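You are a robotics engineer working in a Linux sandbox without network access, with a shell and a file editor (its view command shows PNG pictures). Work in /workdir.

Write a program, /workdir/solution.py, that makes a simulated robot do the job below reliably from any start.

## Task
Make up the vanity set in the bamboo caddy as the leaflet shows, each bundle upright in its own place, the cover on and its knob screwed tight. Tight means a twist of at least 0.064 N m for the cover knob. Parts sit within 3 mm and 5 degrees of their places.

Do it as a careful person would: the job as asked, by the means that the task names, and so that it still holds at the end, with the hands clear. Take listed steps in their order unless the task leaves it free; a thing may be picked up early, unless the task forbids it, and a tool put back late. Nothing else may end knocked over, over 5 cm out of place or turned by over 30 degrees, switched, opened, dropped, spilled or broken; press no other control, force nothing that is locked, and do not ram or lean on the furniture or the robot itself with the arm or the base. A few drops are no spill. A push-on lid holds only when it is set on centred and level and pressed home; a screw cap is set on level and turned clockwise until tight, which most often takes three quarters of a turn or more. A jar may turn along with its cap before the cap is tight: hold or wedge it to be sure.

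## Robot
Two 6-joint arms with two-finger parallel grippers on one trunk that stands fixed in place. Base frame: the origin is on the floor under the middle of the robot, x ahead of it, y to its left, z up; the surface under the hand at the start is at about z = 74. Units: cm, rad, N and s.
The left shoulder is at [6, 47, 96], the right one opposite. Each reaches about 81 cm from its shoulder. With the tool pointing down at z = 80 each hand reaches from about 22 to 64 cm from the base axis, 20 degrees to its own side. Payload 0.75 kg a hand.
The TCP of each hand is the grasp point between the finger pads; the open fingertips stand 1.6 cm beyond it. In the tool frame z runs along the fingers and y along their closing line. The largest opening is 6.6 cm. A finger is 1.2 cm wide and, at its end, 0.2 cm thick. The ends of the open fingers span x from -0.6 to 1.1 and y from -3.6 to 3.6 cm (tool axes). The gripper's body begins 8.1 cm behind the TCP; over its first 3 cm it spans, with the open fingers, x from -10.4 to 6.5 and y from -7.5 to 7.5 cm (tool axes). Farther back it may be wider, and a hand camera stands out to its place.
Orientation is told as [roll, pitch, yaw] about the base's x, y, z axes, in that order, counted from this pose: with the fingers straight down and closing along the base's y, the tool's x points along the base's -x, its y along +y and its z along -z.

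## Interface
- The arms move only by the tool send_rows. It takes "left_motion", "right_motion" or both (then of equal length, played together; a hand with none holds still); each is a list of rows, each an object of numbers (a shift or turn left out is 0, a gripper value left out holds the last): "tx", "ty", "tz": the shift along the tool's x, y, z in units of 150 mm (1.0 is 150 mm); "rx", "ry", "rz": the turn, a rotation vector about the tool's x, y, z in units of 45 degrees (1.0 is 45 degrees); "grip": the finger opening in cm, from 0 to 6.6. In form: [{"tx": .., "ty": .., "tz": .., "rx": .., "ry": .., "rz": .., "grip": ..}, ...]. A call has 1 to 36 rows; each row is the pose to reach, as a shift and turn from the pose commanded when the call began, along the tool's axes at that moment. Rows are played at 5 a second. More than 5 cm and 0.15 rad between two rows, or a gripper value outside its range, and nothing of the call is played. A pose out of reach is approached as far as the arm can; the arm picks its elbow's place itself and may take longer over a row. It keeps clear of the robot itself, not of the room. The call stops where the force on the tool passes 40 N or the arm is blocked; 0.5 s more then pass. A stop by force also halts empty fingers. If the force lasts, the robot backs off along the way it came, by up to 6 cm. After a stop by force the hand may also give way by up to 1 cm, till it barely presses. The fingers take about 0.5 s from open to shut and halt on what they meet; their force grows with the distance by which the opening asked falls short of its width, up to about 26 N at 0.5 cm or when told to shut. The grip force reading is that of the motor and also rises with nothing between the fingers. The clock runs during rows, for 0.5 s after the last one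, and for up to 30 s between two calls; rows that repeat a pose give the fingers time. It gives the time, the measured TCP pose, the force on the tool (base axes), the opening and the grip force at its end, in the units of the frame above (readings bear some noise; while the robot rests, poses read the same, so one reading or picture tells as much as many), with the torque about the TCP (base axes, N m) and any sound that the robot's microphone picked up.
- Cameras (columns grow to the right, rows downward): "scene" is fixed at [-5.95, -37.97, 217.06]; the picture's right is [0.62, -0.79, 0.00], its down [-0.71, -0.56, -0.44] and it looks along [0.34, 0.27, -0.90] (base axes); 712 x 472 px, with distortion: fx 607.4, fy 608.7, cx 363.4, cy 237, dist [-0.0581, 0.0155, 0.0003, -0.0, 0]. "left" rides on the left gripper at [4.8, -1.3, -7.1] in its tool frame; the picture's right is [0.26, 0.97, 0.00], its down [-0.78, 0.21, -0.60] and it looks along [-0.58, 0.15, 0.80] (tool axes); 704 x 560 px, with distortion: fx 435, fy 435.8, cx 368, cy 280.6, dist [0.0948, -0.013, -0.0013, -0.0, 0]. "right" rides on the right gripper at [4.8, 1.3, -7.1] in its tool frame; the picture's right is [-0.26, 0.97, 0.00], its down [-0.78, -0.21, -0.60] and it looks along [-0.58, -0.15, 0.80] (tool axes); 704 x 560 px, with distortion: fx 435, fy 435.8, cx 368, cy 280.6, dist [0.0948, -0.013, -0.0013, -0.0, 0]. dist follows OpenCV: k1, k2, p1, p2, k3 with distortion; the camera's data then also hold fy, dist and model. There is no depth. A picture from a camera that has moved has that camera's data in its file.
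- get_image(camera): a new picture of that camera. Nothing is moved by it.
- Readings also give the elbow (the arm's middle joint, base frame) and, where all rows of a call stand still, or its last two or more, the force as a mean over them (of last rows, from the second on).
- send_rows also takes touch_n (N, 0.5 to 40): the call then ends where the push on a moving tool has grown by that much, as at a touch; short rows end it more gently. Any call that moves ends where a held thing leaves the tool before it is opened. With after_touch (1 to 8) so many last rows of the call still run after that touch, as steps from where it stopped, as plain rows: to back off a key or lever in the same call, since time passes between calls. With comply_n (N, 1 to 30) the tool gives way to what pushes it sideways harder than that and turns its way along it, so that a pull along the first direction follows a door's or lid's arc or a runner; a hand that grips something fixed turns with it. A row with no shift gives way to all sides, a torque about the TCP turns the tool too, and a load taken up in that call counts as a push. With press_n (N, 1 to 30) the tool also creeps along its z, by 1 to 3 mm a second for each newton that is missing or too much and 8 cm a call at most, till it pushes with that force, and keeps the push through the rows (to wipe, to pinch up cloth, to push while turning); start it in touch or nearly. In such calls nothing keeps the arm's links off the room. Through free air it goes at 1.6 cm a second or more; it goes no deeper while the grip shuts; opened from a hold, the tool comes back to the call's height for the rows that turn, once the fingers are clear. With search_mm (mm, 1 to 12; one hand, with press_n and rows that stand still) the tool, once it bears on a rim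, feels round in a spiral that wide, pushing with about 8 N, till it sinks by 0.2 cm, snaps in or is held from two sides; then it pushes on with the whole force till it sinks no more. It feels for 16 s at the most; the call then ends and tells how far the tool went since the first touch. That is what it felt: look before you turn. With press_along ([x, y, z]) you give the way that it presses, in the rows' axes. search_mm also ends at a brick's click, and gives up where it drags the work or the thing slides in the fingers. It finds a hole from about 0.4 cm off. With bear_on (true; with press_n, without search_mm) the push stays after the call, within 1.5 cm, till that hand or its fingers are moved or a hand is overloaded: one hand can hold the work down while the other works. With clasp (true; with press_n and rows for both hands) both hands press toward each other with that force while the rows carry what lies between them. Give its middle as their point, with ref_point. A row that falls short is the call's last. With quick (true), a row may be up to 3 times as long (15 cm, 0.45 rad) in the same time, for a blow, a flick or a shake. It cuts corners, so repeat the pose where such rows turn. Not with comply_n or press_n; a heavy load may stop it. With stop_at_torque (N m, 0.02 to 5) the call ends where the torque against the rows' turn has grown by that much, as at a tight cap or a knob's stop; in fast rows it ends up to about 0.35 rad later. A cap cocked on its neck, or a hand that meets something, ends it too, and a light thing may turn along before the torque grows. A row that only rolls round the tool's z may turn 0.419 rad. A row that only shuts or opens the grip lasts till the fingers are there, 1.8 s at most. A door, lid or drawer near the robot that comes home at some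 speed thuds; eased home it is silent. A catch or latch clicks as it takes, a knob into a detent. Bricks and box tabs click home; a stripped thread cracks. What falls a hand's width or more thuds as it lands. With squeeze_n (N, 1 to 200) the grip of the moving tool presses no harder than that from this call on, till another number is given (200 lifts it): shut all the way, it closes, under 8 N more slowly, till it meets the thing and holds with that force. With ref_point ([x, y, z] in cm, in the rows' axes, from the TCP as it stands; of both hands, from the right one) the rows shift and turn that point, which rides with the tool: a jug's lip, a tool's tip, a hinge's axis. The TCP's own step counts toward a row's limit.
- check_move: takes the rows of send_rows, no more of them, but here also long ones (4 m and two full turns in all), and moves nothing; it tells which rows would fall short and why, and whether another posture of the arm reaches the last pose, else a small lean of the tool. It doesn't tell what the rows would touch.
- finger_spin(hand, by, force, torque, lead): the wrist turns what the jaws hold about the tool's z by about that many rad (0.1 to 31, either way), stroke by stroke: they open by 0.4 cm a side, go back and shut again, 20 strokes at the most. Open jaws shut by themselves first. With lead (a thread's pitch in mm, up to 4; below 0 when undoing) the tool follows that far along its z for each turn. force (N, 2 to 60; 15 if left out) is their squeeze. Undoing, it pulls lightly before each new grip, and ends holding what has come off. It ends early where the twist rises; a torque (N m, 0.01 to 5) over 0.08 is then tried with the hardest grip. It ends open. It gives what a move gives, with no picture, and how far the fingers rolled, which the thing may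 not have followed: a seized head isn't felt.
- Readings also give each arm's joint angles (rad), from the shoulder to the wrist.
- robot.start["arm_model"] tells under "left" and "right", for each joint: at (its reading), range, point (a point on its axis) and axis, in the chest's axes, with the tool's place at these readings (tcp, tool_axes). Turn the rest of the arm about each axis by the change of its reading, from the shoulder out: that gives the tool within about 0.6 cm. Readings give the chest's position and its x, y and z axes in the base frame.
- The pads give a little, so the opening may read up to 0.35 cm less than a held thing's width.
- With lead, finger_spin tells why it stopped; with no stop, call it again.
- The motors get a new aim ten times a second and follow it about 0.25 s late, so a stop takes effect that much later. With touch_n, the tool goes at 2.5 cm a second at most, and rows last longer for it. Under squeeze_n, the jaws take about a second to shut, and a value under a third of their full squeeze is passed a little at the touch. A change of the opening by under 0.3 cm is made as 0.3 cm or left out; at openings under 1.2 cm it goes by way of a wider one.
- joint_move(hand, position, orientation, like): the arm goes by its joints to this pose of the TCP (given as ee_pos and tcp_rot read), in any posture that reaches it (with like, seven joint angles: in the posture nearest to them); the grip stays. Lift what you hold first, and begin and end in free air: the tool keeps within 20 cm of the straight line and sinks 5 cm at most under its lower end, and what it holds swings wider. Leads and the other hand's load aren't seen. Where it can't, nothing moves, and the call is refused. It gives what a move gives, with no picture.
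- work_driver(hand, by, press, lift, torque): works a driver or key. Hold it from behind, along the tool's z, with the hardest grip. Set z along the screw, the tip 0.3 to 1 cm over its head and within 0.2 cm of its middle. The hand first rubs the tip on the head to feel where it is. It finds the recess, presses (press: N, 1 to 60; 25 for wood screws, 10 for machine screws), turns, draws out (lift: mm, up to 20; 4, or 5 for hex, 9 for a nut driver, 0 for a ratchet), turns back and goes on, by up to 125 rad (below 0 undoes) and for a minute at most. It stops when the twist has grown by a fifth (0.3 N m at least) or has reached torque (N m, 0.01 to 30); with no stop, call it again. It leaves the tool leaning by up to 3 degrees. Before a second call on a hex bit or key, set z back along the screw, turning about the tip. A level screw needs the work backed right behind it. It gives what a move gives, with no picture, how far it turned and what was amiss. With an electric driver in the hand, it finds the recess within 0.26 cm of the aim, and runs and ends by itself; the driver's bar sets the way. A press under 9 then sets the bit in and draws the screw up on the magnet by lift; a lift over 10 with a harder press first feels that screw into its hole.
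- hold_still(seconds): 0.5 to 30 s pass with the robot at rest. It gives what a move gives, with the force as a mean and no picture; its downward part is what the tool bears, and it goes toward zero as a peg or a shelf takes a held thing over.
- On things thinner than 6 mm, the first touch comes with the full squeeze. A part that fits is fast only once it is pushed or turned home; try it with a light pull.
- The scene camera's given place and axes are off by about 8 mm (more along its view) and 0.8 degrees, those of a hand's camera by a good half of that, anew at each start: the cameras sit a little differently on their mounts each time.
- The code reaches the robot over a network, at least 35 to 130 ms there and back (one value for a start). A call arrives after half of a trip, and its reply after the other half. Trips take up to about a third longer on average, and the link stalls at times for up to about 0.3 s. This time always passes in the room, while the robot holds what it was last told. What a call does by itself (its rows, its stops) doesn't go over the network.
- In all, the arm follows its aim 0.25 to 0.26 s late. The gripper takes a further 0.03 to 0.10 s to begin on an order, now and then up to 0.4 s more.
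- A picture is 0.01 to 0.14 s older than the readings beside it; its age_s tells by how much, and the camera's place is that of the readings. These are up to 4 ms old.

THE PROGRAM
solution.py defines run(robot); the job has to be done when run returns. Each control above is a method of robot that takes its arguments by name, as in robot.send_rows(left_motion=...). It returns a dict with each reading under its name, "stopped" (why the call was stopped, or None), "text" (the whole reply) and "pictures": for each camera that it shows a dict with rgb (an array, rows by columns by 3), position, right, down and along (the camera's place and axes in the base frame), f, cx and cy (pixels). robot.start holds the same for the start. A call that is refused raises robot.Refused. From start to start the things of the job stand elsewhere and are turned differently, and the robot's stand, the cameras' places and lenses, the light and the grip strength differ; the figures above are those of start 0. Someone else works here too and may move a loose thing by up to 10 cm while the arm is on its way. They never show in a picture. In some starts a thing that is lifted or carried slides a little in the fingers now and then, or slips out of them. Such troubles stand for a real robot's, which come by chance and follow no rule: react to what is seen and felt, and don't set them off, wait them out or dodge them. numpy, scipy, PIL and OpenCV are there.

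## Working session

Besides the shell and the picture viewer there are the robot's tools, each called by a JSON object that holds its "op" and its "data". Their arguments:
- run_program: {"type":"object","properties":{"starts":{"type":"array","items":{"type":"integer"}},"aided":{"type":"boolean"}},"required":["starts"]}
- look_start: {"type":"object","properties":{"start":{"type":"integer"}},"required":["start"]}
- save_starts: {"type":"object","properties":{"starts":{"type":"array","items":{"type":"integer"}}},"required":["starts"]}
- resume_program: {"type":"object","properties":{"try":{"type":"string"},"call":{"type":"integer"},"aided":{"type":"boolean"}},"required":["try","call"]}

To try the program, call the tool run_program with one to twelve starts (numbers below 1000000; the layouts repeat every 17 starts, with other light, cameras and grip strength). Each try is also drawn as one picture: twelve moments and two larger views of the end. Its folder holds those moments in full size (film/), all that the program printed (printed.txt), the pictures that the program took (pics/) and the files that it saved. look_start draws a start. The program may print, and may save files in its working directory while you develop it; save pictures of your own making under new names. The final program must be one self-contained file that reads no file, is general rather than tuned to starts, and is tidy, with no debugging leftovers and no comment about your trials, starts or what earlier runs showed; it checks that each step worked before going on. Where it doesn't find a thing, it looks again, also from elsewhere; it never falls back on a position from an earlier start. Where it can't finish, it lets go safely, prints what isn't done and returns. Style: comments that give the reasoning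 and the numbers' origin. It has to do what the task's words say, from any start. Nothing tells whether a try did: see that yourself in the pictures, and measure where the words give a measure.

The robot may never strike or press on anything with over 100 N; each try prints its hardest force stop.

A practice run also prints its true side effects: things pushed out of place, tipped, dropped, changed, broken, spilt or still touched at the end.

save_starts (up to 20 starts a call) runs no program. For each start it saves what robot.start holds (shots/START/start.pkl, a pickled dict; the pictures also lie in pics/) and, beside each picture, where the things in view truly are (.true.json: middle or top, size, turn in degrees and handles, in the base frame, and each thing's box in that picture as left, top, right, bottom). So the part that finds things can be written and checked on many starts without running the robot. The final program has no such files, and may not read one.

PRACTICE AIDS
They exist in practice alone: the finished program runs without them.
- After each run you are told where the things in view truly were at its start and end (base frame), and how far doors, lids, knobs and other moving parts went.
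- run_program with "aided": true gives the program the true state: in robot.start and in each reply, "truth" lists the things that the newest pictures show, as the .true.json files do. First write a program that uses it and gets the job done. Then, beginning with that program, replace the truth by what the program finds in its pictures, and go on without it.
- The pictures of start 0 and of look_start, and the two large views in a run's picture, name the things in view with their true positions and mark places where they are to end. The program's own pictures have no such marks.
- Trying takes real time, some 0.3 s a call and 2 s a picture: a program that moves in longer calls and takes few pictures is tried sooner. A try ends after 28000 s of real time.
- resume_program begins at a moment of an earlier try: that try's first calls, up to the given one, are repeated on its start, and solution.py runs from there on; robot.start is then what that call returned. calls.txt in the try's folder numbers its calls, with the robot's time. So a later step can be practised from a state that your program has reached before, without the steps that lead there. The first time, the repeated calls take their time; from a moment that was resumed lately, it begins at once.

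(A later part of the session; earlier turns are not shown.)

```bash
cd /workdir && cat src/90_job.py src/62_seek.py src/55_cell.py
```

```text
# ---------------------------------------------------------------------------
# The job.
# ---------------------------------------------------------------------------

ANY_SPOT = {"away": np.zeros(3), "clearance": 0}


def in_place(cell, thing):
    """Whether a part is done. The limits keep the measuring error within the 3 mm and 5 degrees allowed."""
    if thing.place is None or thing.holder:
        return False
    if thing is cell.knob:
        return cell.tight
    # Dividers and cover are held by their fit. The bundles stand free, and get less leeway while they can be reached.
    limit = 0.3 if thing.kind != "bundle" else 0.23 if cell.covered else 0.17
    off = thing.place[:3, 3] - thing.goal[:3, 3]
    return length(off[:2]) < limit and abs(off[2]) < 0.3 and abs(thing.place[2, 2]) > np.cos(0.06)


def next_move(cell, thing):
    """The part to move next, its move and the detour asked of it: the part that is due, or one in its way."""
    detour = {}
    if cell.covered and thing not in (cell.cover, cell.knob):
        thing, detour = cell.cover, ANY_SPOT
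    move = plan(cell, thing, **detour)
    if not detour and (move is None or move.cost > 5 * STOP_COST):
        for other in cell.besides(thing):
            if length(other.place[:3, 3] - thing.place[:3, 3]) > 20 or in_place(cell, other) or other.bearer:
                continue
            freed = plan(cell, thing, without=other)
            if freed and (move is None or freed.cost + 2 * STOP_COST < move.cost):
                aside = plan(cell, other, away=thing.place[:3, 3])
                if aside:
                    return other, aside, {"away": thing.place[:3, 3]}
    if move is None:
        thing.lose()
        raise Trouble(f"no arm can move the {thing.name} as needed")
    return thing, move, detour


def undone(cell):
    """The parts that are not in place, in the leaflet's order."""
    return [thing for thing in cell.things if not in_place(cell, thing)]


def shift_part(cell, thing):
    """Take a part, or one that is in its way, and put it in its place or at a stop on the way there."""
    thing, move, detour = next_move(cell, thing)
    cell.inspected &= thing in (cell.cover, cell.knob) and not cell.tight
    take(cell, thing, move)
    # It may sit in the hand otherwise than planned, so where it goes is chosen anew.
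    move = plan(cell, thing, **detour)
    if move is None:
        raise Trouble(f"the {thing.name} cannot be set down as it is held")
    put(cell, thing, move)


def advance(cell):
    """Do the next step, as it follows from what is known of the table."""
    knob, cover = cell.knob, cell.cover
    if knob.bearer and cover.place is not None:
        knob.place = cover.place @ knob.held
    due, lost = (undone(cell) + [knob])[0], [thing for thing in cell.things if thing.place is None]
    if not cell.surveyed:
        survey(cell)
    elif lost:
        seek(cell, lost[0])
    elif not knob.bearer and on_stud(knob, knob.place):
        screw_knob(cell)
    elif due in (cover, knob) and not cell.inspected:
        inspect(cell)  # a jolt can shift the bundles, even while the knob is screwed on
    elif due is knob and knob.bearer:
        screw_knob(cell)
    else:
        shift_part(cell, due)


def free_hand(cell, arm):
    """Set down what a hand still holds, on a free spot or else where it is, and draw the hand back."""
    thing = arm.load
    if thing:
        with suppress(Trouble):
            feel(thing)
            move = plan(cell, thing, **ANY_SPOT)
            if move:
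                return put(cell, thing, move)
    if arm.load:
        with suppress(Trouble):  # the touch ends it
            feel(thing)
            drop = carry(thing.now(), thing.skin())[:, 2].min() - TABLE_TOP
            arm.line(raised(arm.tool, -drop), 0.5, free=False, touch_n=6)
        thing.lose()
    if arm.model and arm.tool[2, 3] < 14:
        with suppress(Trouble):
            arm.grip(min(arm.gap + 1.5, OPEN))
            arm.line(arm.tool @ pose((0, 0, -HOVER)), 1.0)


def recover(cell):
    cell.inspected = False
    for arm in cell.arms:
        free_hand(cell, arm)


def run(robot):
    cell, troubles = Cell(robot), []
    # The job takes 13 to 20 steps. It is given up when the same trouble keeps coming back.
    for _ in range(70):
        try:
            advance(cell)
        except Trouble as trouble:
            print(trouble)
            troubles.append(str(trouble))
            recover(cell)
        if (cell.inspected and not undone(cell)) or any(troubles.count(trouble) > 5 for trouble in troubles):
            break
    for arm in sorted(cell.arms, key=lambda arm: arm is not cell.lookout):
        with suppress(Trouble):
            cell.park(arm)
    names = ", ".join(thing.name for thing in undone(cell))
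    print(f"Not done: {names}." if names else "The vanity set is made up.")


def rests_of(thing):
    """The ways in which a part rests on level ground, as poses over the point under its middle."""
    upright, lying = pose((0, 0, thing.half[2])), hinge(Y, np.pi / 2, (0, 0, thing.half[0] - 0.03))
    # The cover's outline is the same with any side up; upside down it leans on its stud by 0.37 rad.
    return {"divider": [lying], "bundle": [upright, lying], "cover": [upright, lying, hinge(X, 0.37, (0, 0, 3.75))],
            "knob": [upright, lying, hinge(Y, np.pi, (0, 0, thing.half[2]))]}[thing.kind]


def match(cell, thing, views, reach, grain):
    """Move a thing to where its edges fit best in several views at once, and tell how well (0 to 1).

    reach limits the shift and turn along the caddy's axes; grain is the pictures' blur in cm.
    """
    start, sights = thing.place, []
    for view in sorted(views, key=lambda view: length(view.camera[:3, 3] - start[:3, 3])):
        pixels = grain * view.picture.focal[0] / length(view.camera[:3, 3] - start[:3, 3])
        blur = 2 ** int(np.clip(round(np.log2(pixels)), 0, 3))
        edges = Edges(view.picture, view.camera, thing.shape, start, cell.scenery(thing) + view.hands, min(blur, 3), 90)
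        if len(edges) >= 10 and len(sights) < 6:
            sights.append((view, edges, blur))

    def places(rows):
        turns = rows[..., 3:] - thing.is_round * (rows[..., 3:] @ start[:3, 2:3]) * start[:3, 2]
        return pose(start[:3, 3] + rows[..., :3], turn(turns) @ start[:3, :3])

    def score(rows):
        tried = places(rows)
        return sum(len(edges) * edges.scores(view.picture, inverse(view.camera) @ tried, blur)
                   for view, edges, blur in sights) / (sum(len(edges) for _, edges, _ in sights) + 20)

    if not sights:
        return 0.0
    row, merit = climb(score, -np.array(reach), reach, 600, cell.rng, 120)
    thing.place = places(row)
    return merit


def levelled(thing, homes):
    """The resting pose that is nearest to a thing's pose: in one of its homes, or else on level ground."""
    place, options = thing.place, []
    for home in homes:
        if length(place[:3, 3] - home[:3, 3]) < 1:
            return pose((*place[:2, 3], home[2, 3]), home[:3, :3])
    for rest in rests_of(thing):
        # The part's own direction that points up; a round part may have rolled.
        up = unit(place[2, :3] * (1, 1, 0)) if thing.is_round and abs(rest[2, 2]) < 0.5 else rest[2, :3]
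        for sign in SIDES if thing.kind in ("bundle", "divider") else (1,):
            axes = swing(sign * place[:3, :3] @ up, UP) @ place[:3, :3]
            options.append((sign * place[2, :3] @ up, pose((*place[:2, 3], level_at(place[:3, 3]) + rest[2, 3]), axes)))
    return max(options, key=lambda option: option[0])[1]


def side_up(cell, cover, views):
    """The cover is as high as it is wide, so only its stud tells which side is up."""
    def merit(place):
        fits = [StudFit(view.picture, view.camera, place, cell.scenery(cover) + view.hands,
                        spread_of([0.15] * 3, [0.01] * 3)).support for view in views if view.arm]
        return sum(fits) / (np.count_nonzero(fits) + 1) + 0.1 * place[2, 2]

    return max(cover.place @ hinge(X, np.arange(4) * np.pi / 2), key=merit)


def locate(cell, thing, views, middle=(0, 1), reach=(42, 27)):
    """Search views for a thing, first by its colours and then by its edges. Tells whether it is found."""
    low, high = np.subtract(middle, reach), np.add(middle, reach)
    scenery = cell.scenery(thing)
    hull = Hull(thing, [Cues(view, scenery, thing.shape) for view in views], (*low, TABLE_TOP + 0.2), (*high, 8.5))
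    guesses = []
    for rest in rests_of(thing):
        spots = [np.full(2, np.inf)]

        def score(rows):
            fresh = (length(rows[:, None, :2] - spots) > 3.5).all(1) & ((level_at(rows) > 0) == inside)
            return hull.score(level_poses(rows, level_at(rows)) @ rest) * fresh

        # The shade in the caddy passes for dark parts, so it gets one guess only.
        for inside in (False, False, False, True):
            row, merit = climb(score, (*low, 0), (*high, 2 * np.pi), 12000, cell.rng)
            spots.append(row[:2])
            guesses += [level_poses(row, level_at(row)) @ rest] * bool(merit > 0.1)
    homes = HOLDER_PLACES + [divider.goal for divider in cell.dividers] if thing.kind == "divider" else [thing.goal]
    taken = [t.place[:3, 3] for t in cell.things if t.place is not None and t is not thing and t.kind == thing.kind]
    # A part's edges score 0.3 to 0.6 where it is, and under 0.25 on other things.
    best, found = 0.0, None
    for number, thing.place in enumerate(guesses + homes):
        if number < len(guesses):
            match(cell, thing, views, (2, 2, 0, 0, 0, 0.4), 0.3)
        match(cell, thing, views, (0.4, 0.4, 0.4, 0.12, 0.12, 0.1), 0.15)
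        merit = match(cell, thing, views, (0.15, 0.15, 0.15, 0.04, 0.04, 0.04), 0.05)
        if merit > best and hull.score(thing.place) > 0.1 and all(length(thing.place[:3, 3] - t) > 1 for t in taken):
            best, found = merit, thing.place
    if best < 0.27:
        thing.last, found = found, None  # worth a closer look
    thing.place = found
    if found is not None:
        # It rests level, unless it fits clearly better leaning on something.
        thing.place = levelled(thing, homes)
        match(cell, thing, views, (0.5, 0.5, 0, 0, 0, 0.1), 0.15)
        if match(cell, thing, views, (0.15, 0.15, 0, 0, 0, 0.04), 0.05) < best * (0.8 if thing is cell.cover else 0.9):
            thing.place = found
        if thing is cell.cover and not in_caddy(thing.place):
            thing.place = side_up(cell, thing, views)
    return found is not None


def survey(cell):
    """Find the board and the leaflet, calibrate the arms while they look over the table, and find the parts."""
    for arm in cell.arms:
        if arm.model:  # the arm may have hidden the board the last time
            arm.park[[0, 5]] = arm.sign * cell.rng.uniform(-0.4, 0.3)
        arm.follow(np.linspace(arm.q, arm.park, 40))
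    picture = cell.picture("scene")
    cell.base = inverse(find_board(picture, [screen for arm in cell.arms for screen in arm.screens(arm.q)], cell.rng))
    cell.scene_camera, cell.leaflet = cell.base @ picture.told_pose, None
    for arm in cell.arms:
        arm.model = Calibration(cell.base @ arm.shoulder, arm.mount())
    for thing in cell.things:
        thing.lose()
    views = [overview(cell)]
    cell.scene_camera = views[0].camera
    cell.leaflet = find_leaflet(views[0], cell.rng)
    for arm in cell.arms:
        own = sweep(cell, arm)
        if sum(view.on_board for view in own) < 4:
            raise Trouble(f"the {arm.side} camera does not make out the board")
        seat_camera(cell, own)
        views += own
    for view in views[1:]:
        if cell.leaflet is None:
            cell.leaflet = find_leaflet(view, cell.rng)
    for thing in cell.dividers + cell.bundles + [cell.knob, cell.cover]:
        locate(cell, thing, views)
    cell.surveyed = True


def seek(cell, thing):
    """Find a part again: first around where it last was, then all over the table."""
    if thing.last is not None:
        spot = np.array([*thing.last[:2, 3], 2])
        arm = min(cell.arms, key=lambda arm: length(arm.model.shoulder[:3, 3] - spot))
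        views = [overview(cell)]
        for distance in (34, 30, 28, 26):
            views += look_at(cell, arm, spot, distance, views, OPEN)
        if locate(cell, thing, views, spot[:2], (16, 16)):
            return
    if not locate(cell, thing, [overview(cell)] + [view for arm in cell.arms for view in sweep(cell, arm)]):
        raise Trouble(f"the {thing.name} is not found")


def inspect(cell):
    """Measure from both sides where the bundles stand in the caddy; they show through the cover, if faintly."""
    views, unseen = [], cell.bundles
    for _ in range(3):
        for arm in sorted(cell.arms, key=lambda arm: arm is cell.lookout or arm.parked):
            cell.park(cell.other(arm))
            for view in look_at(cell, arm, np.array([2 * arm.sign, 0, 6]), 21, views, OPEN):
                # The caddy has 0.8 mm of play on the board, and it is the places in the caddy that count.
                caddy = Fit(view.picture, view.camera, CADDY, np.eye(4), cell.scenery() + view.hands,
                            resting_spread(np.eye(4), 0.06, 0.008, 0.01, 0.001), None)
                view.camera = inverse(caddy.sight()[0])
                views.append(view)
        unseen = [b for b in unseen if not (views and cell.fit(b, views[-2:], resting_spread(b.place, 0.2)))]
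        if not unseen:
            break
    if not cell.covered:
        for bundle in unseen:
            bundle.lose()
    cell.inspected = True


# ---------------------------------------------------------------------------
# What the robot knows of the table, and how it looks at it.
# ---------------------------------------------------------------------------

class Thing:
    """A loose part: its pose (None while it is not found) and how sure that is."""

    def __init__(self, name, kind, shape, half, x, foot):
        self.name, self.kind, self.shape = name, kind, shape
        self.half, self.is_round = np.array(half), kind in ("bundle", "knob")
        self.goal = pose((x, 0, foot + half[2]))
        self.place, self.last = None, None
        self.holder, self.held, self.grasp = None, None, None
        self.bearer = self.cap = None  # once they are screwed together: the knob's cover, and the cover's knob
        self.grasps = grasps_of(self)

    def now(self):
        return self.holder.tool @ self.held if self.holder else self.place

    def lose(self):
        if self.now() is not None:
            self.last = self.now()
        if self.holder:
            self.holder.load = None
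        self.place = self.holder = None

    def block(self):
        return self.now(), self.half, self.is_round

    def skin(self):
        """Points on the outline of its block, at most about a cm apart."""
        if self.is_round:
            ring = np.array([(np.cos(a), np.sin(a)) for a in np.arange(12) * np.pi / 6])
        else:
            xs, ys = (np.linspace(-1, 1, int(2 * h) + 2) for h in self.half[:2])
            ring = np.array([(x, y) for x in xs for y in ys if max(abs(x), abs(y)) == 1])
        return np.array([(x, y, z) for x, y in ring for z in np.linspace(-1, 1, 4)]) * self.half


class View:
    """A picture, its camera's pose, and the covariance of that pose's twist in the caddy's frame.

    Both are refined by the board if more than the share needed of its edges shows.
    """

    def __init__(self, cell, picture, camera, spread, needed, arm=None):
        self.picture, self.camera, self.spread, self.arm = picture, camera, spread, arm
        self.hands = [(hand_shape(a.gap), a.tool) for a in cell.arms]
        self.hands += [(LIMB, frame) for a in cell.arms if not arm for frame in a.model.frames(a.q)[1:3]]
        self.board = Fit(picture, camera, BOARD, np.eye(4), cell.scenery(BOARD) + self.hands, spread, cell.rng)
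        self.on_board = self.board.count > 40 and self.board.support > needed
        if self.on_board:
            self.camera = inverse(self.board.sight()[0])
            self.spread = np.linalg.inv(self.board.information + self.board.stiffness)
        if arm:
            self.gap, self.q = arm.gap, arm.q
            self.hands[cell.arms.index(arm)] = hand_shape(arm.gap), self.camera @ inverse(arm.model.mount)


class Sighting:
    """The twist by which a thing is off its expected place, from one view after the other.

    blurs holds for each view the covariance that its camera's own doubt adds to that twist.
    """

    def __init__(self, thing, place, prior, views, blurs, scenery, rng):
        self.twist, self.studs, spread = np.zeros(6), [], prior
        for view in views:
            others, here, blur = scenery + view.hands, nudge(place, self.twist), blurs[view]
            information, pull, trust = np.zeros((6, 6)), np.zeros(6), 1.0
            if thing.kind == "cover":
                stud = (Fit(view.picture, view.camera, thing.cap, here, others, spread + blur, rng) if thing.cap
                        else StudFit(view.picture, view.camera, here, others, spread + blur))
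                self.studs.append(stud.support)
                if stud.support > 0.3:
                    information, pull = stud.information, stud.pull
                trust = 0.02  # its edges lie in bands 3 mm wide, and it is chance which side of them shows
            doubt = np.linalg.inv(np.linalg.inv(spread + blur) + information)
            shift = doubt @ pull
            fit = Fit(view.picture, view.camera, thing.shape, nudge(here, shift), others, doubt, rng)
            if fit.count > 15 and fit.support > 0.28:
                information = information + trust * fit.information
                pull = pull + trust * (fit.pull + fit.information @ shift)
            blend = np.linalg.inv(np.eye(6) + information @ blur)
            spread = np.linalg.inv(np.linalg.inv(spread) + blend @ information)
            self.twist = self.twist + spread @ blend @ pull
        slop = spread_of([0.1 if thing.kind == "cover" else 0.02] * 3, [0.004] * 3)
        self.fits = [Fit(view.picture, view.camera, thing.shape, nudge(place, self.twist), scenery + view.hands,
                         blurs[view] + slop, None) for view in views]
        count = sum(fit.count for fit in self.fits)
        self.support = sum(fit.support * fit.count for fit in self.fits) / max(count, 30)
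        if self.studs:  # the cover's faint edges are met by chance twice as often
            self.support = max(*self.studs, self.support / 2) + 0.02
        self.agreed = all(fit.support > 0.42 for fit in self.fits if fit.count > 25)
        self.merit = (sum(fit.merit for fit in self.fits) * (0.3 if self.studs else 1) + 30 * sum(self.studs)
                      - self.twist @ np.linalg.solve(prior, self.twist) / 2)


class Cell:
    """The two arms, the board and the parts."""

    def __init__(self, robot):
        self.robot, self.rng = robot, np.random.default_rng(0)
        self.arms = [Arm(robot, "left"), Arm(robot, "right")]
        divider = Shape([box((-0.17, 0.17), (-2.14, 2.14), (-3.3, 3.3), "walnut")], 0.15, creased=False)
        self.dividers = [Thing(name, "divider", divider, (0.2, 2.15, 3.3), x, CADDY_FLOOR)
                         for name, x in zip(("left divider", "right divider"), SLOTS)]
        # The leaflet shows the bundles in this order from the left, each in the middle of its third.
        self.bundles = [Thing(name, "bundle", shape, (1.85, 1.85, half), x, CADDY_FLOOR) for name, shape, half, x in (
            ("pink bundle", swab_shape("pink", "pink sticks", "pink tips"), 3.75, -5),
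            ("pad stack", pad_shape(), 3.45, 0),
            ("black bundle", swab_shape("black", "sticks", "black"), 3.75, 5))]
        self.cover = Thing("cover", "cover", cover_shape(), (8.1, 2.9, 2.9), 0, CADDY_SHOULDER)
        self.knob = Thing("knob", "knob", knob_shape(), (1.4, 1.4, 1.3), 0, CADDY_SHOULDER + 5.85)
        self.things = self.dividers + self.bundles + [self.cover, self.knob]
        self.base = self.scene_camera = self.leaflet = self.lookout = None
        self.surveyed = self.inspected = self.tight = False

    def other(self, arm):
        return self.arms[arm is self.arms[0]]

    @property
    def covered(self):
        return self.cover.place is not None and in_caddy(self.cover.place)

    def besides(self, *things):
        """The other parts whose poses are known; a knob that is screwed on goes with its cover."""
        return [t for t in self.things if t not in things and (t.bearer or t) not in things and t.now() is not None]

    def scenery(self, but=None):
        """[(shape, pose)] of all that is known, but for the board or one thing."""
        return ([(shape, np.eye(4)) for shape in (TABLE, BOARD) if shape is not but]
                + [(LEAFLET, self.leaflet)] * (self.leaflet is not None)
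                + [(t.shape, t.now()) for t in self.besides(but)])

    def picture(self, camera):
        return Picture(self.robot.get_image(camera=camera)["pictures"][camera])

    def look(self, arm):
        """Take a picture with a hand camera; the board in it refines the arm's calibration."""
        # Once the search is narrow, fewer edges will do: the caddy has play in its blocks, so not all agree.
        needed = 0.45 if len(arm.model.board_sights) < 6 else 0.28
        view = View(self, self.picture(arm.side), *arm.model.camera(arm.q), needed, arm)
        if view.on_board:
            arm.model.board_sights.append((arm.q, *view.board.sight()))
            arm.model.solve()
        return view

    def looks(self, arm):
        """The views of the lookout, if one is posted, and of an arm."""
        return [self.look(a) for a in (self.lookout, arm) if a]

    def fit(self, thing, views, spread, needed=0.32):
        """Fit a thing in some views and, if it is there, move it to where it is. Gives the sighting, or None.

        Over 0.4 of a part's edges mostly show; by chance 0.2 do on other things, and 0.1 on bare ground.
        """
        own = [view for view in views if thing.holder and view.arm is thing.holder]
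        place = own[0].camera @ inverse(thing.holder.model.mount) @ thing.held if own else thing.now()
        back = adjoint(inverse(place))
        blurs = {view: back @ (view.spread + sum(v.spread for v in own)) @ back.T * (view not in own) for view in views}
        sightings = [Sighting(thing, place, spread, order, blurs, self.scenery(thing), rng)
                     for order, rng in [(views, None)] + [(views[i:] + views[:i], self.rng) for i in range(len(views))]]
        # A search can be lured to a neighbour's stronger edges, so it has to explain more than staying does.
        sightings[0].merit += 2
        best = max(sightings, key=lambda sighting: sighting.merit)
        if best.support < needed:
            return None
        if thing.holder:
            thing.held = nudge(thing.held, best.twist)
        else:
            thing.place = nudge(thing.place, best.twist)
        return best

    # -- keeping clear ------------------------------------------------------

    def blocks(self, *but, mat=True):
        blocks = FIXED_BLOCKS + [(self.base @ TRUNK_BLOCK[0], *TRUNK_BLOCK[1:])] + [MAT_BLOCK] * mat
        blocks += [t.block() for t in self.besides(*but) if not t.holder]
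        if any(t.now() is None for t in self.things):
            blocks.append(ANYWHERE)
        if self.leaflet is None:
            blocks.append(BACK_OF_TABLE)
        else:
            blocks.append((self.leaflet @ pose((0, 0, -3)), LEAFLET_HALF + (0.5, 1, 3.3), False))
        return Blocks(blocks)

    def room(self, arm, path, blocks, gap=None, alone=False):
        """For each posture, the least gap (cm) of the fingers, and that of the arm's bulk."""
        gap = arm.gap if gap is None else gap
        centres, radii = arm_balls(arm, path, gap)
        fingers = blocks.distance(carry(arm.model.tool(path), finger_points(round(gap, 1)))).min(-1)
        # The robot guards its trunk by its own readings, so it has to be clear by those as well.
        hand = np.vstack([hand_balls(gap, arm.sign), [(0, side * (gap / 2 + 0.5), 0, 1.3) for side in SIDES]])
        told = carry(arm.shoulder @ chain(path)[..., -1, :, :], hand[:, :3])
        bulk = np.minimum(blocks.distance(centres, radii).min(-1),
                          Blocks([TRUNK_BLOCK]).distance(told, hand[:, 3]).min(-1))
        if alone:
            return fingers, bulk
        other = self.other(arm)
        others, other_radii = arm_balls(other, other.q, OPEN)
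        apart = (length(centres[..., None, :] - others) - radii[:, None] - other_radii).min((-1, -2))
        # The fingers stand 6 cm out from the balls, on either hand.
        return fingers, np.minimum(bulk, apart - 9)

    def first_clear(self, arm, paths, margin, load, held, **options):
        """The first of some joint paths that keeps a margin (cm), or None. Its ends are as clear as they are."""
        blocks = self.blocks(load)
        for path in paths:
            room, tools = np.minimum(*self.room(arm, path, blocks, **options)), arm.model.tool(path)
            if load:
                room = np.minimum(room, blocks.distance(carry(tools @ held, load.skin())).min(-1))
            wanted = np.minimum(*[room[i] - 0.3 + 0.3 * length((tools - tools[i])[:, :3, 3]) for i in (0, -1)])
            if (room > np.minimum(wanted, margin)).all():
                return path
        return None

    def route(self, arm, end):
        """A clear joint path to a posture, or None. The arm trails and, unless it is slow, cuts corners by 2 cm."""
        load, path = (arm.load, arm.load and arm.load.held), None
        if arm.load and by_stud(arm.load.grasp):
            path = self.first_clear(arm, glides(arm, arm.tool, arm.model.tool(end)), 0.6, *load)
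        return self.first_clear(arm, arches(arm.q, end), 2.2, *load) if path is None else path

    def travel(self, arm, q, grip=None):
        if arm is self.lookout:
            self.lookout = None
        path = self.route(arm, q)
        if path is None:
            raise Trouble(f"no clear way for the {arm.side} arm")
        arm.follow(path, 3.6 if not arm.load else 1.8 if by_stud(arm.load.grasp) else 2.8, grip)

    def park(self, arm):
        if not arm.parked:
            self.travel(arm, arm.park)
        if arm.adrift:
            arm.anchor()
```

```bash
cd /workdir && cat dev/fake.py dev/trace.py dev/f2.sh dev/build.py; cat src/25_things.py src/50_room.py
```

```text
"""Kinematic dry run with true vision: python3 dev/fake.py MODE seeds...   MODE: 0 plain, m moved, s slip"""
import os,sys,time,types,traceback; sys.path.insert(0,'/workdir/dev')
import cmp
from cmp import *
G=cmp.G
def fallen(t): R=rests_of(t); return [R[0]@hinge(X,np.pi/2),R[2]@hinge(X,np.pi)]
class Fake:
    class Refused(Exception): pass
    def __init__(s,c,mode,rng):
        s.c=c; s.rng=rng; s.start=c.robot.start; s.T={t:t.place for t in c.things}; s.held={}; s.gap={a:6.6 for a in c.arms}; s.q={a:a.q for a in c.arms}
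        s.n=0; s.time=0; s.turn=0; s.notes=[]; s.mode=mode; s.victim=c.things[rng.integers(2*(mode=='m'),7)]; s.count=rng.integers(3,45); s.hits={}
        if mode=='c': s.mode='s'; s.victim=c.cover; s.count=rng.integers(3,25)
    def scatter(s,t,xy,r,rests):
        c=s.c; B=Blocks(FIXED_BLOCKS+[(s.T[u],u.half,u.is_round) for u in c.things if u is not t]+[(c.leaflet@pose((0,0,-3)),LEAFLET_HALF+(.5,1,3.3),False)])
        for i in range(2000):
            row=np.r_[xy+unit(s.rng.normal(size=2))*s.rng.uniform(r/2,r+i*.02),s.rng.uniform(0,6.3)]; P=level_poses(row,level_at(row))@rests[s.rng.integers(len(rests))]; K=carry(P,t.skin())
            if np.ptp(level_at(K))==0 and level_at(row)<=0 and B.distance(K+(0,0,.3)*(K[:,2:]<-.6)).min()>.15: s.T[t]=P; s.notes.append(f'{t.name[:5]}->{P[:3,3].round(1)} z{P[2,2]:.0f}'); return
    def send_rows(s,stop_at_torque=None,touch_n=None,squeeze_n=None,**kw):
        c=s.c; (k,rows),=kw.items(); a=c.arms[k[0]=='r']; P0=chain(a.command)[-1]; s.n+=1; s.time+=.6; stopped=None; prev=np.zeros(6)
        assert 1<=len(rows)<=36
        for r in rows:
            tw=np.array([r[k] for k in('tx','ty','tz','rx','ry','rz')])*np.repeat([15,np.pi/4],3); d=twist_between(nudge(P0,prev),nudge(P0,tw)); prev=tw
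            assert length(d[:3])<5 and length(d[3:])<.15
            old=a.model.tool(s.q[a]); q=angles_for(nudge(P0,tw)); assert np.abs(q-s.q[a]).max()<.6,(q,s.q[a]); s.q[a]=q; tool=a.model.tool(q); s.time+=.2
            if 'grip' in r:
                if r['grip']>0: 
                    s.gap[a]=r['grip']
                    if s.held.pop(a,[0])[0] is c.knob and s.turn<1e-6 and on_stud(c.knob,s.T[c.knob]): s.T[c.knob]=raised(c.knob.goal,.6)
                elif a not in s.held:
                    s.gap[a]=0.0
                    for t in c.things[::-1]:
                        p=carry(inverse(s.T[t])@tool,TIP)
                        if t is c.cover and length(p-STUD.middle)<.7: s.gap[a]=.5
                        elif (np.abs(p)<t.half+(.7,0,0)).all(): s.gap[a]=round(2*t.half[1]-.05,2)
                        else: continue
                        s.held[a]=t,inverse(tool)@s.T[t]; break
            t=None
            if a in s.held:
                t,H=s.held[a]
                if t is c.knob and not t.holder:
                    s.turn-=turn_of(tool[:3,:3]@old[:3,:3].T)[2]/2/np.pi; s.T[t]=raised(t.goal,max(0,.6-.1*s.turn))
                    if s.mode=='j' and s.turn>(2,5.7)[s.count%2]: s.mode=''; b=c.bundles[s.count%3]; s.T[b]=shifted(b.goal,np.array([.2,.3,0])); s.notes.append('jolt%.1f'%s.turn)
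                    if s.turn>6 and stop_at_torque: stopped='torque'; break
                else:
                    if t is c.cover and s.turn>1: s.T[c.knob]=tool@H@inverse(s.T[t])@s.T[c.knob]
                    s.T[t]=tool@H
                if s.mode=='s' and t is s.victim:
                    s.count-=1
                    if s.count==-6: s.held.pop(a); s.gap[a]=0.0; s.scatter(t,s.T[t][:2,3],3,fallen(t) if t is c.cover else rests_of(t))
            if s.mode=='m' and length(tool[:3,3]-s.T[s.victim][:3,3])<16 and s.victim is [t for t in c.things if not in_place(c,t)][0]:
                s.mode=''; P=s.T[s.victim]; s.scatter(s.victim,P[:2,3],10,[min(rests_of(s.victim),key=lambda R:abs(R[2,2]-P[2,2]))])
            C,R=arm_balls(a,q,s.gap[a]); pts=[(C,R,.3),(carry(tool,finger_points(round(s.gap[a],1))),0,-.05)]+([(carry(s.T[t],t.skin()),0,-.45)] if t and not in_caddy(s.T[t]) and min(length(s.T[t][:2,3]-h) for h in np.array(HOLDERS))>.5 else [])
            B=Blocks(FIXED_BLOCKS+[MAT_BLOCK,(c.leaflet,LEAFLET_HALF,False)]+[(s.T[u],u.half-.1,u.is_round) for u in c.things if u is not t and (u.bearer or u) is not t])
            for i,(p,rad,lim) in enumerate(pts):
                d=B.distance(p,rad).min()
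                if d<lim: key=('bulk','finger','load')[i]+'@'+s.phase; s.hits[key]=round(min(float(d),s.hits.get(key,9)),1)
        q=s.q[a]*[a.sign,1,1,a.sign,1,a.sign]
        return {a.side+'_joint angles':np.insert(q,2,0),a.side+'_finger_gap':s.gap[a],'stopped':stopped,'text':''}
def nearest(c,t):
    F=c.robot; P=t.now() if t.now() is not None else t.last; T=F.T[t]
    if P is None: return T
    if t.is_round:
        if T[:3,2]@P[:3,2]<0 and t.kind!='knob': T=T@hinge(Y,np.pi)
        return pose(T[:3,3],swing(P[:3,2],T[:3,2])@P[:3,:3]) if T[:3,2]@P[:3,2]>-.9 else T
    return min(T@relabels_of(t),key=lambda Q:length(twist_between(P,Q)[3:]))
def fit(c,t,views,spread,*a):
    T=nearest(c,t); d=twist_between(t.now(),T)
    if length(d[:3])>1 or length(d[3:])>.3: return False
    if t.holder: t.held=inverse(t.holder.tool)@T
    else: t.place=T
    return types.SimpleNamespace(agreed=True)
def loc(c,t,*a): t.place=c.robot.T[t]; return True
take0=G['take']
def take(c,t,m):
    if t is c.cover: c.robot.notes.append(m.arm.side[0]+'%.0f,%.0f,%.1f/%.0f'%(*carry(m.grasp.tool,m.grasp.pad).round(2)+0,np.degrees(np.arccos(-(m.start@m.grasp.tool)[2,2]))))
    take0(c,t,m)
G['take']=take
route0=Cell.route
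def route(c,a,q):
    p=route0(c,a,q)
    if p is not None and a.load and by_stud(a.load.grasp): c.robot.notes.append("glide%.1f"%((a.model.tool(p)@a.load.held)[:,2,3].max()-2.9))
    if p is None and a.load and os.environ.get('DBG'):
        print('q',a.q,q,show(a.load.now()),show(a.model.tool(q)@a.load.held)); B=c.blocks(a.load)
        for path in arches(a.q,q):
            r=np.array([*c.room(a,path,B),B.distance(carry(a.model.tool(path)@a.load.held,a.load.skin())).min(-1)]); print('  ',r[:,0],r[:,-1],r.min(1),r.argmin(1),len(path))
        sys.exit()
    return p
Cell.route=route
G['Fit']=lambda *a:types.SimpleNamespace(sight=lambda:[np.eye(4)]); Cell.look=lambda c,a:types.SimpleNamespace(arm=a,q=a.q,picture=None,camera=None,hands=[]); Cell.fit=fit; G['locate']=loc; G['survey']=None; Arm.STIFFNESS=Arm.STIFFNESS*1e6
def over(c):
    for a in c.arms: c.park(a)
    return types.SimpleNamespace(arm=None)
G['overview']=over; Friction.lag=lambda s,q,d:0*q; Friction.learn=lambda *a:None
for n in ('take','put','recover','seek','screw_knob'):
    def wrap(f,n):
        def g(c,*a,**k): c.robot.phase=n+':'+(a[0].name[:5] if a else ''); return f(c,*a,**k)
        return g
    G[n]=wrap(G[n],n)
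for seed in map(int,sys.argv[2:]):
    G['Cell']=Cell; c=found(seed%17); t0=time.time()
    for a in c.arms: a.command=a.q.copy()
    F=c.robot=Fake(c,sys.argv[1],np.random.default_rng(seed))
    for a in c.arms: a.robot=F
    G['Cell']=lambda r:c; said=[]; G['print']=lambda *a:said.append(str(a[0]))
    try: run(F)
    except Exception: said.append(''.join(traceback.format_exc().splitlines(True)[-7:]))
    import itertools
    print(seed,*F.notes,'|','; '.join(k.replace('The vanity set is made up.','OK')+(f' x{n}' if (n:=len(list(g)))>1 else '') for k,g in itertools.groupby(said))[:900],F.hits or '',f'[{F.time:.0f}s {time.time()-t0:.0f}s]',flush=True)
RESUME=None; MAXREC=12; SCREW=True; R=[0]
def traced():
    G=globals(); k=[0]; fit0=Cell.fit; send0=Arm.send; print0=print
    def fit(c,t,vs,spread,*a):
        P=t.now(); H=t.held; ok=fit0(c,t,vs,spread,*a); f=c.last_fit; k[0]+=1; nm=f'v{k[0]:03d}'; c.shots=[]
        for i,v in enumerate(vs): overlay(v,[v.board,f.fits[i]],nm+'ab'[i]); keep(c,v,nm); c.shots[-1]['things'][t.name]=P; c.shots[-1].update(H=H,prior=spread,name=t.name)
        pickle.dump(c.shots,open(nm+'.pk','wb'))
        log(f'{nm} #{c.robot.n} {t.name[:5]} {"ok" if ok else "MISS"}{c.all_fits.index(f)}',*[f'B{v.board.support:.1f} T{g.count}/{g.support:.2f}' for v,g in zip(vs,f.fits)],*['S%.2f'%s for s in f.studs],f'd{length(f.twist[:3]):.2f}/{57*length(f.twist[3:]):.0f} {show(t.now())} |',true_of(c,t) if c.robot.truth else '')
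        return ok
    def send(a,commands,*b,**kw):
        try: send0(a,commands,*b,**kw)
        finally:
            r=a.reply; log(f"     #{a.robot.n} {a.side[0]} n{len(commands)} q2 {a.q[2]:.2f} lag{((a.q-a.command)*1000).round().astype(int)} F{np.array(r[a.side+'_force']).round()} M{r[a.side+'_wrist_torque'][2]} gap {a.gap:.2f}",'' if not a.model else show(a.load.now()) if a.load else carry(a.tool,PAD),r['stopped'] or '')
            walk(a)
    Cell.fit=fit; Arm.send=send
    def wrap(name,after=None):
        f=G[name]
        def g(c,*a,**kw):
            t=a[0] if a and isinstance(a[0],Thing) else None
            if name=='recover':
                R[0]+=1
                if R[0]>MAXREC: raise KeyboardInterrupt
            if name=='advance' and c.surveyed: save(c,f'at{c.robot.n}')
            if name=='screw_knob' and not SCREW: raise KeyboardInterrupt
            log('==',name,t.name if t else '',f'#{c.robot.n} t{c.robot.last["time"]:.0f}'); r=f(c,*a,**kw)
            if after: log('  ->',after(c,t,r,*a))
            return r
        G[name]=g
    def desc(c,t,m,*a):
        if m is None: return 'NONE'
        return f'{m.arm.side} {m.cost:.1f} w{m.grasp.width} '+' '.join(f"{np.degrees(np.arccos(-P[2,2])):.0f}{'u' if P[2,0]>0 else 'd'}" for P in (m.start@m.grasp.tool,m.end@m.grasp.tool))+(' goal' if m.final else ' stop '+show(m.end))
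    def loc(c,t,r,_,views,*a):
        if not r or t.last is not None or t is c.cover:
            c.shots=[]; [keep(c,v,'seek') for v in views]; pickle.dump(c.shots,open(f'seek{c.robot.n}.pk','wb')); c.shots=[]
        return f'{t.merit:.2f} '+(show(t.place) if r else 'LOST')
    for n in ('advance','take','put','seen_at_rest','recover','seek','insert_divider','insert_bundle','seat_cover','start_knob','set_down','inspect'): wrap(n)
    wrap('plan',desc); wrap('locate',loc); wrap('screw_knob',lambda c,*a:f'tight {c.tight}')
    wrap('best_stroke',lambda c,t,r:f'{r[0].side} lean {np.degrees(np.arccos(-r[1].tool[2,2])):.0f} span {np.degrees(r[3]-r[2]):.0f}')
    def say(*a): log('!!',*a); print0(*a)
    G['print']=say
CELL=[None]; WALK={}
def walk(a):
    c=CELL[0]; T=a.reply.get('truth') or []
    g=lambda nm:([t for t in T if nm in t['name']]+[None])[0]
    cad=g('caddy')
    if not cad or not hasattr(c,'tbase'): return
    out=[]; moved=False
    for t,nm in zip(c.bundles,('pink','blue','black')):
        u=g(nm)
        if not u: continue
        p=10*(carry(c.tbase,u['centre'])-carry(c.tbase,cad['centre'])-t.goal[:3,3])[:2]; tilt=min(u['tilt'],180-u['tilt'])
        if length(p)>9 or t.holder: WALK.pop(nm,None); continue
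        o=WALK.setdefault(nm,(p,u['yaw']))
        if length(p-o[0])>1.3 or abs(u['yaw']-o[1])>2 or tilt>cad['tilt']+0.5: moved=True; WALK[nm]=(p,u['yaw'])
        out.append(f"{nm[:3]} {p[0]:.0f},{p[1]:.0f}/{u['yaw']:.0f}"+'^'*int(min(tilt,5)))
    if moved or cad['tilt']>0.5: log(f'WALK #{a.robot.n} cad{cad["tilt"]} z{cad["centre"][2]}',*out,'cover',g('clear') and (g('clear')['centre'][2],g('clear')['tilt']))
    WALK['last']=out
run0=run
def run(robot):
    global Cell
    traced(); t0=time.time(); Cell0=Cell; spy=Spy(robot)
    if RESUME: spy.start.setdefault('pictures',{})['scene']=robot.get_image(camera='scene')['pictures']['scene']
    c=load(spy,RESUME) if RESUME else Cell(spy); c.shots=[]; Cell=lambda r:c; CELL[0]=c
    T=robot.start.get('truth')
    if T and not RESUME: cad=[t for t in T if 'caddy' in t['name']][0]; c.tbase=inverse(hinge(Z,np.radians(cad['yaw']),[*cad['centre'][:2],74.9]))
    try: run0(spy)
    except KeyboardInterrupt: print("ABORT")
    print(WALK.get('last'))
    print(f'calls {spy.n} robot {spy.last["time"]:.0f}s real {time.time()-t0:.0f}s cpu {time.process_time():.0f}',{k:round(v) for k,v in spy.T.items()})
#!/bin/bash
# f2.sh MODE from to : two fake runs side by side
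export OMP_NUM_THREADS=1 OPENBLAS_NUM_THREADS=1; cd /workdir
python3 dev/fake.py $1 $(seq $2 2 $3) > /tmp/a.txt 2>&1 & python3 dev/fake.py $1 $(seq $(($2+1)) 2 $3) > /tmp/b.txt 2>&1; wait; cat /tmp/a.txt /tmp/b.txt
import sys,glob
from hooks import source
s=source(len(sys.argv)>1)
for f in sys.argv[1:]: s+='\n\n'+open(f).read()
compile(s,'solution.py','exec'); open('/workdir/solution.py','w').write(s); print(len(s.splitlines()),'lines')


# ---------------------------------------------------------------------------
# The kit and the hand. Sizes are measured in the hand cameras' pictures.
#
# All places are given in the caddy's frame: the origin is on the mat under the
# caddy's middle, x runs along the caddy to the robot's right, y away from it.
# ---------------------------------------------------------------------------

TABLE_TOP = -0.9
MAT_HEIGHT = 74 - TABLE_TOP  # in the base frame
LEAFLET_HALF, LEAFLET_LEAN = np.array([21.0, 14.85, 0.1]), np.radians(60)  # an A3 card on a stand
BOARD_MIDDLE, BOARD_HALF = np.array([0.0, 1.0]), np.array([28.0, 15.0])
CADDY_FLOOR, CADDY_SHOULDER, CADDY_RIM = 0.6, 3.15, 3.98
SLOTS = (-2.5, 2.5)
THREAD, PITCH = 0.6, 0.1  # how far the knob sinks as it is screwed on, in all and in one turn
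HOLDERS = ((15.0, 5.0), (21.0, 5.0))
HOLDER_FLOOR, HOLDER_RIM = 0.3, 1.49
HOLDER_PLACES = [pose((x, y, HOLDER_FLOOR + 3.3)) for x, y in HOLDERS]
SIDES = (-1, 1)


def caddy_solids():
    """The caddy with its label, the lip for the cover and the ribs beside the slots."""
    solids = [box((-7.4, 7.4), (-2.2, 2.2), (0, CADDY_FLOOR), "bamboo"),
              box((-2.5, 2.5), (-2.92, -2.9), (1.24, 2.66), "label")]
    lip = [(7.4, 2.2, CADDY_SHOULDER), (7.75, 2.54, CADDY_SHOULDER), (7.75, 2.54, 3.76),
           (7.58, 2.38, CADDY_RIM), (7.4, 2.2, CADDY_RIM)]
    flare = [(0.24, 3.6), (0.55, 3.6), (0.41, CADDY_RIM), (0.57, CADDY_RIM)]
    for a in SIDES:
        solids += [box((-8.1, 8.1), (a * 2.2, a * 2.9), (0, CADDY_SHOULDER), "bamboo"),
                   box((a * 7.4, a * 8.1), (-2.2, 2.2), (0, CADDY_SHOULDER), "bamboo"),
                   Solid([(b * x, a * y, z) for b in SIDES for x, y, z in lip], "bamboo"),
                   Solid([(a * x, b * y, z) for b in SIDES for x, y, z in lip], "bamboo")]
        rib = (a * 1.8, a * 2.2)
        for b, x in product(SIDES, SLOTS):
            solids += [box((x + b * 0.24, x + b * 0.55), rib, (CADDY_FLOOR, 3.6), "bamboo"),
                       Solid([(x + b * u, y, z) for y in rib for u, z in flare], "bamboo")]
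    return solids


def board_solids():
    """The board with its mat, the two holders and the blocks around the caddy's corners."""
    solids = [box((-28, 28), (-14, 16), (TABLE_TOP, -0.19), "beech"),
              box((-27.6, 27.6), (-13.6, 15.6), (-0.2, 0), "mat")]
    for a, (x, y) in product(SIDES, HOLDERS):
        solids += [box((x + a * 0.4, x + a * 1.1), (y - 2.8, y + 2.8), (0, HOLDER_RIM), "block"),
                   box((x - 0.4, x + 0.4), (y + a * 2.37, y + a * 2.8), (0, HOLDER_RIM), "block")]
    for a, b in product(SIDES, SIDES):
        solids += [box((a * 8.18, a * 8.76), (b * 1.58, b * 3.56), (0, 0.93), "block"),
                   box((a * 6.77, a * 8.18), (b * 2.98, b * 3.56), (0, 0.93), "block")]
    return solids


CADDY, BOARD = Shape(caddy_solids()), Shape(board_solids() + caddy_solids())
TABLE = Shape([box((-150, 150), (-150, 150), (-5, TABLE_TOP), "table", traced=False)])
LIMB = Shape([box((-4, 4), (-4, 4), (-4, 34), "robot", traced=False)])
LEAFLET = Shape([box(*np.outer(LEAFLET_HALF, SIDES), "paper")], 0.15)


def swab_shape(band, sticks, tips):
    solids = [lathe([(1.79, -1.34), (1.79, 1.34)], band)]
    for a in SIDES:
        solids += [lathe([(1.77, a * 1.34), (1.77, a * 2.5)], sticks),
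                   lathe([(1.79, a * 2.5), (1.79, a * 3.4), (1.65, a * 3.68)], tips)]
    return Shape(solids, roughness=0.09)


def pad_shape():
    return Shape([lathe([(1.87, -1.23), (1.87, 1.23)], "blue")]
                 + [lathe([(1.86, a * 1.23), (1.86, a * 3.42)], "white") for a in SIDES])


def knob_shape(z=0.0):
    return Shape([lathe([(0.9, z - 1.3), (0.9, z - 0.76)], "walnut", 16),
                  lathe([(0.6, z - 0.76), (0.6, z - 0.5)], "walnut", 16),
                  lathe([(0.6, z - 0.5), (1.38, z - 0.16), (1.38, z + 0.94), (1.09, z + 1.27)], "walnut")], 0.12)


STUD_WIDTH = 0.58
STUD = lathe([(STUD_WIDTH / 2, 2.9), (STUD_WIDTH / 2, 3.9)], "steel", 12)
STUD.edges = []  # it mirrors light and dark, so it is sought as a patch


def cover_shape():
    """Thin sheets just inside the rounded edges. The lower rim drowns in its own shadow."""
    sheets = [box((-8.05, 8.05), (-2.85, 2.85), (2.85, 2.87), "clear")]
    for a in SIDES:
        sheets += [box((-8.05, 8.05), (a * 2.84, a * 2.85), (-2.7, 2.85), "clear"),
                   box((a * 8.04, a * 8.05), (-2.84, 2.84), (-2.7, 2.85), "clear")]
    # Each edge is traced once: the top's outline, and the corners of the long walls.
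    sheets[0].edges = [e for e in sheets[0].edges if sheets[0].points[list(e[:2]), 2].min() > 2.86]
    for wall in sheets[1::2]:
        wall.edges = [e for e in wall.edges
                      if np.ptp(wall.points[list(e[:2]), 2]) and abs(wall.points[e[0], 1]) > 2.845]
    for wall in sheets[2::2]:
        wall.edges = []
    return Shape(sheets + [STUD])


def finger_corners(side, gap, back, grown=0.0):
    """A finger's cross-sections at its tip and back (cm) behind it; it tapers evenly."""
    tip = np.array([(0.875, 0), (-0.175, 0), (0.875, 0.03), (-0.175, 0.03)])
    taper = np.array([(0.1, 0.094), (-0.346, 0.094), (0.182, 0.486), (-0.34, 0.486)])
    outward = grown * np.array([(1, -1), (-1, -1), (1, 1), (-1, 1)])
    return np.array([(x, side * (gap / 2 + y), 1.6 - depth + grown)
                     for depth in (0, back) for x, y in tip + depth * taper + outward])


def finger_shape(gap):
    """The last 3.6 cm of the fingers, whose outlines tell where the camera sits."""
    fingers = [Solid(finger_corners(side, gap, 3.6), "robot") for side in SIDES]
    for finger in fingers:
        finger.edges = [edge for edge in finger.edges if min(edge[:2]) < 4]  # they go on at the back
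    return Shape(fingers, 0.1)


@lru_cache(maxsize=8)
def hand_shape(gap):
    """The hand as something that hides things, a little larger than it is."""
    solids = [box((-3.5, 3.2), (-7, 7), (-13, -8.1), "robot", traced=False),
              box((-10.4, -3), (-2.5, 2.5), (-14, -8.1), "robot", traced=False),
              box((-3.2, 3.2), (-3.2, 3.2), (-23, -13), "robot", traced=False)]
    for side in SIDES:
        solids += [Solid(finger_corners(side, gap, 7.2, 0.06), "robot", traced=False),
                   box((-2.9, 1.9), (side * (gap / 2 + 0.5), side * (gap / 2 + 4.4)), (-8.1, -4.5),
                       "robot", traced=False)]
    return Shape(solids)


# ---------------------------------------------------------------------------
# Keeping clear: the arm as balls, all else as boxes and cylinders.
# ---------------------------------------------------------------------------

class Blocks:
    """Obstacles, each a (pose, half sizes, round) triple."""

    def __init__(self, blocks):
        self.blocks = [(inverse(place).astype(np.float32), np.array(half, np.float32), is_round,
                        place[2, 3] + np.abs(place[2, :3]) @ half) for place, half, is_round in blocks]

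    def distance(self, points, radii=0.0):
        """The gap (cm) from each ball to the nearest block or the table; 4 at most."""
        points = np.asarray(points, np.float32)
        radii = np.broadcast_to(radii, points.shape[:-1])
        low = points[..., 2] - radii
        gap = np.minimum(low - TABLE_TOP, 4.0)
        for back, half, is_round, top in self.blocks:
            near = low < top + 4
            out = np.abs(carry(back, points[near]))
            if is_round:
                out[:, 0], out[:, 1] = length(out[:, :2]), -9
            out -= half
            gap[near] = np.minimum(gap[near], length(np.maximum(out, 0)) + np.minimum(out.max(1), 0) - radii[near])
        return gap


def block(xs, ys, zs):
    low, high = np.array([xs, ys, zs], float).T
    return pose((low + high) / 2), np.abs(high - low) / 2, False


MAT_BLOCK = block((-28, 28), (-14, 16), (-2, 0))
ANYWHERE = block((-50, 50), (-25, 30), (-2, 7.5))  # where a part may stand that is not found
BACK_OF_TABLE = block((-50, 50), (26, 60), (-2, 26))  # likewise for the leaflet
TRUNK_BLOCK = block((-40, 17.5), (-65, 65), (0, 83.8))  # in the base frame, as check_move outlines it
FIXED_BLOCKS = ([block((-8.1, 8.1), (a * 2.2, a * 2.9), (0, CADDY_RIM)) for a in SIDES]
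                + [block((a * 7.4, a * 8.1), (-2.9, 2.9), (0, CADDY_RIM)) for a in SIDES]
                + [block((a * 6.7, a * 8.8), (-3.6, 3.6), (0, 0.95)) for a in SIDES]
                + [block((-8, 8), (-2.8, 2.8), (0, CADDY_FLOOR))]
                + [block((x - 1.1, x + 1.1), (y - 2.8, y + 2.8), (0, HOLDER_RIM)) for x, y in HOLDERS])


@lru_cache(maxsize=None)
def finger_points(gap):
    """Points on the fingers, closer together than a divider is thick plus twice the margin."""
    points = []
    for side in SIDES:
        tip, back = finger_corners(side, gap, 7.2).reshape(2, 4, 3)
        points += [ring for share in np.linspace(0, 1, 11) ** 1.3 for corners in [tip + share * (back - tip)]
                   for ring in (corners, (corners + corners[[1, 3, 0, 2]]) / 2)]
    return np.vstack(points)


def hand_balls(gap, sign):
    """Rows of (x, y, z, radius) in the tool's frame: carriages, rail, bracket, camera, motor."""
    return np.array([(x, a * (gap / 2 + 2.6), -6.6, 1.7) for a in SIDES for x in (-1.3, 0.4)]
                    + [(x, y, -10.3, 2.4) for y in (-4.8, -1.6, 1.6, 4.8) for x in (-1.3, 1.0)]
                    + [(-5, 0, -11.2, 2.6), (-8, 0, -10.6, 2.8), (5.0, 1.3 * sign, -8.0, 1.8),
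                       (0, 0, -14.5, 3.6), (0, 0, -19.5, 3.8)])


def arm_balls(arm, q, gap):
    """Centres and radii of the balls of an arm, without its fingers, at one or many postures."""
    frames = arm.model.frames(q)
    hand = hand_balls(gap, arm.sign)
    forearm = [(0, 0, z) for z in np.linspace(0, 25, 6)]
    upper = [(0, 0, z) for z in np.linspace(0, 30, 6)]
    centres = [carry(frames[..., 5, :, :], hand[:, :3]), carry(frames[..., 2, :, :], forearm),
               carry(frames[..., 1, :, :], upper)]
    return np.concatenate(centres, -2), np.r_[hand[:, 3], [4.0] * 6, [5.0] * 6]


def arches(start, end):
    """Joint paths between two postures, from low to high."""
    for height in (0, 0.05, 0.1, 0.16, 0.24, 0.35, 0.5):
        for arch in height * np.array([(0, -1, 0, 0, 0, 0), (0, -1.6, 1.1, 0, 0.5, 0)])[:1 + (height > 0)]:
            corners = [start, start + arch, end + arch, end]
            yield np.vstack([np.linspace(a, b, int(np.abs(b - a) @ [40, 40, 30, 15, 15, 8]) + 2)
                             for a, b in zip(corners, corners[1:])])


def glides(arm, start, end):
    """Joint paths between two tool poses that stay low: straight, or around an end of the caddy."""
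    for x, spin in [(0, 0), *product((20.5 * arm.sign, -20.5 * arm.sign), (0, 0.5, -0.5))]:
        tools = between(start, end, (0, 1 / 3, 2 / 3, 1, 1))
        if x:
            tools[1:3] = hinge(Z, spin, [(x, y, 0) for y in tools[::4, 1, 3]]) @ pose(axes=tools[1:3, :3, :3])
            tools[1:4, 2, 3] = end[2, 3] + 1.2  # over the knob
        path = np.vstack([arm.straight(b, a) for a, b in zip(tools, tools[1:])])
        if within_range(path, 0.05).all() and np.abs(np.diff(path, axis=0)).max() < 0.5:
            yield path
```

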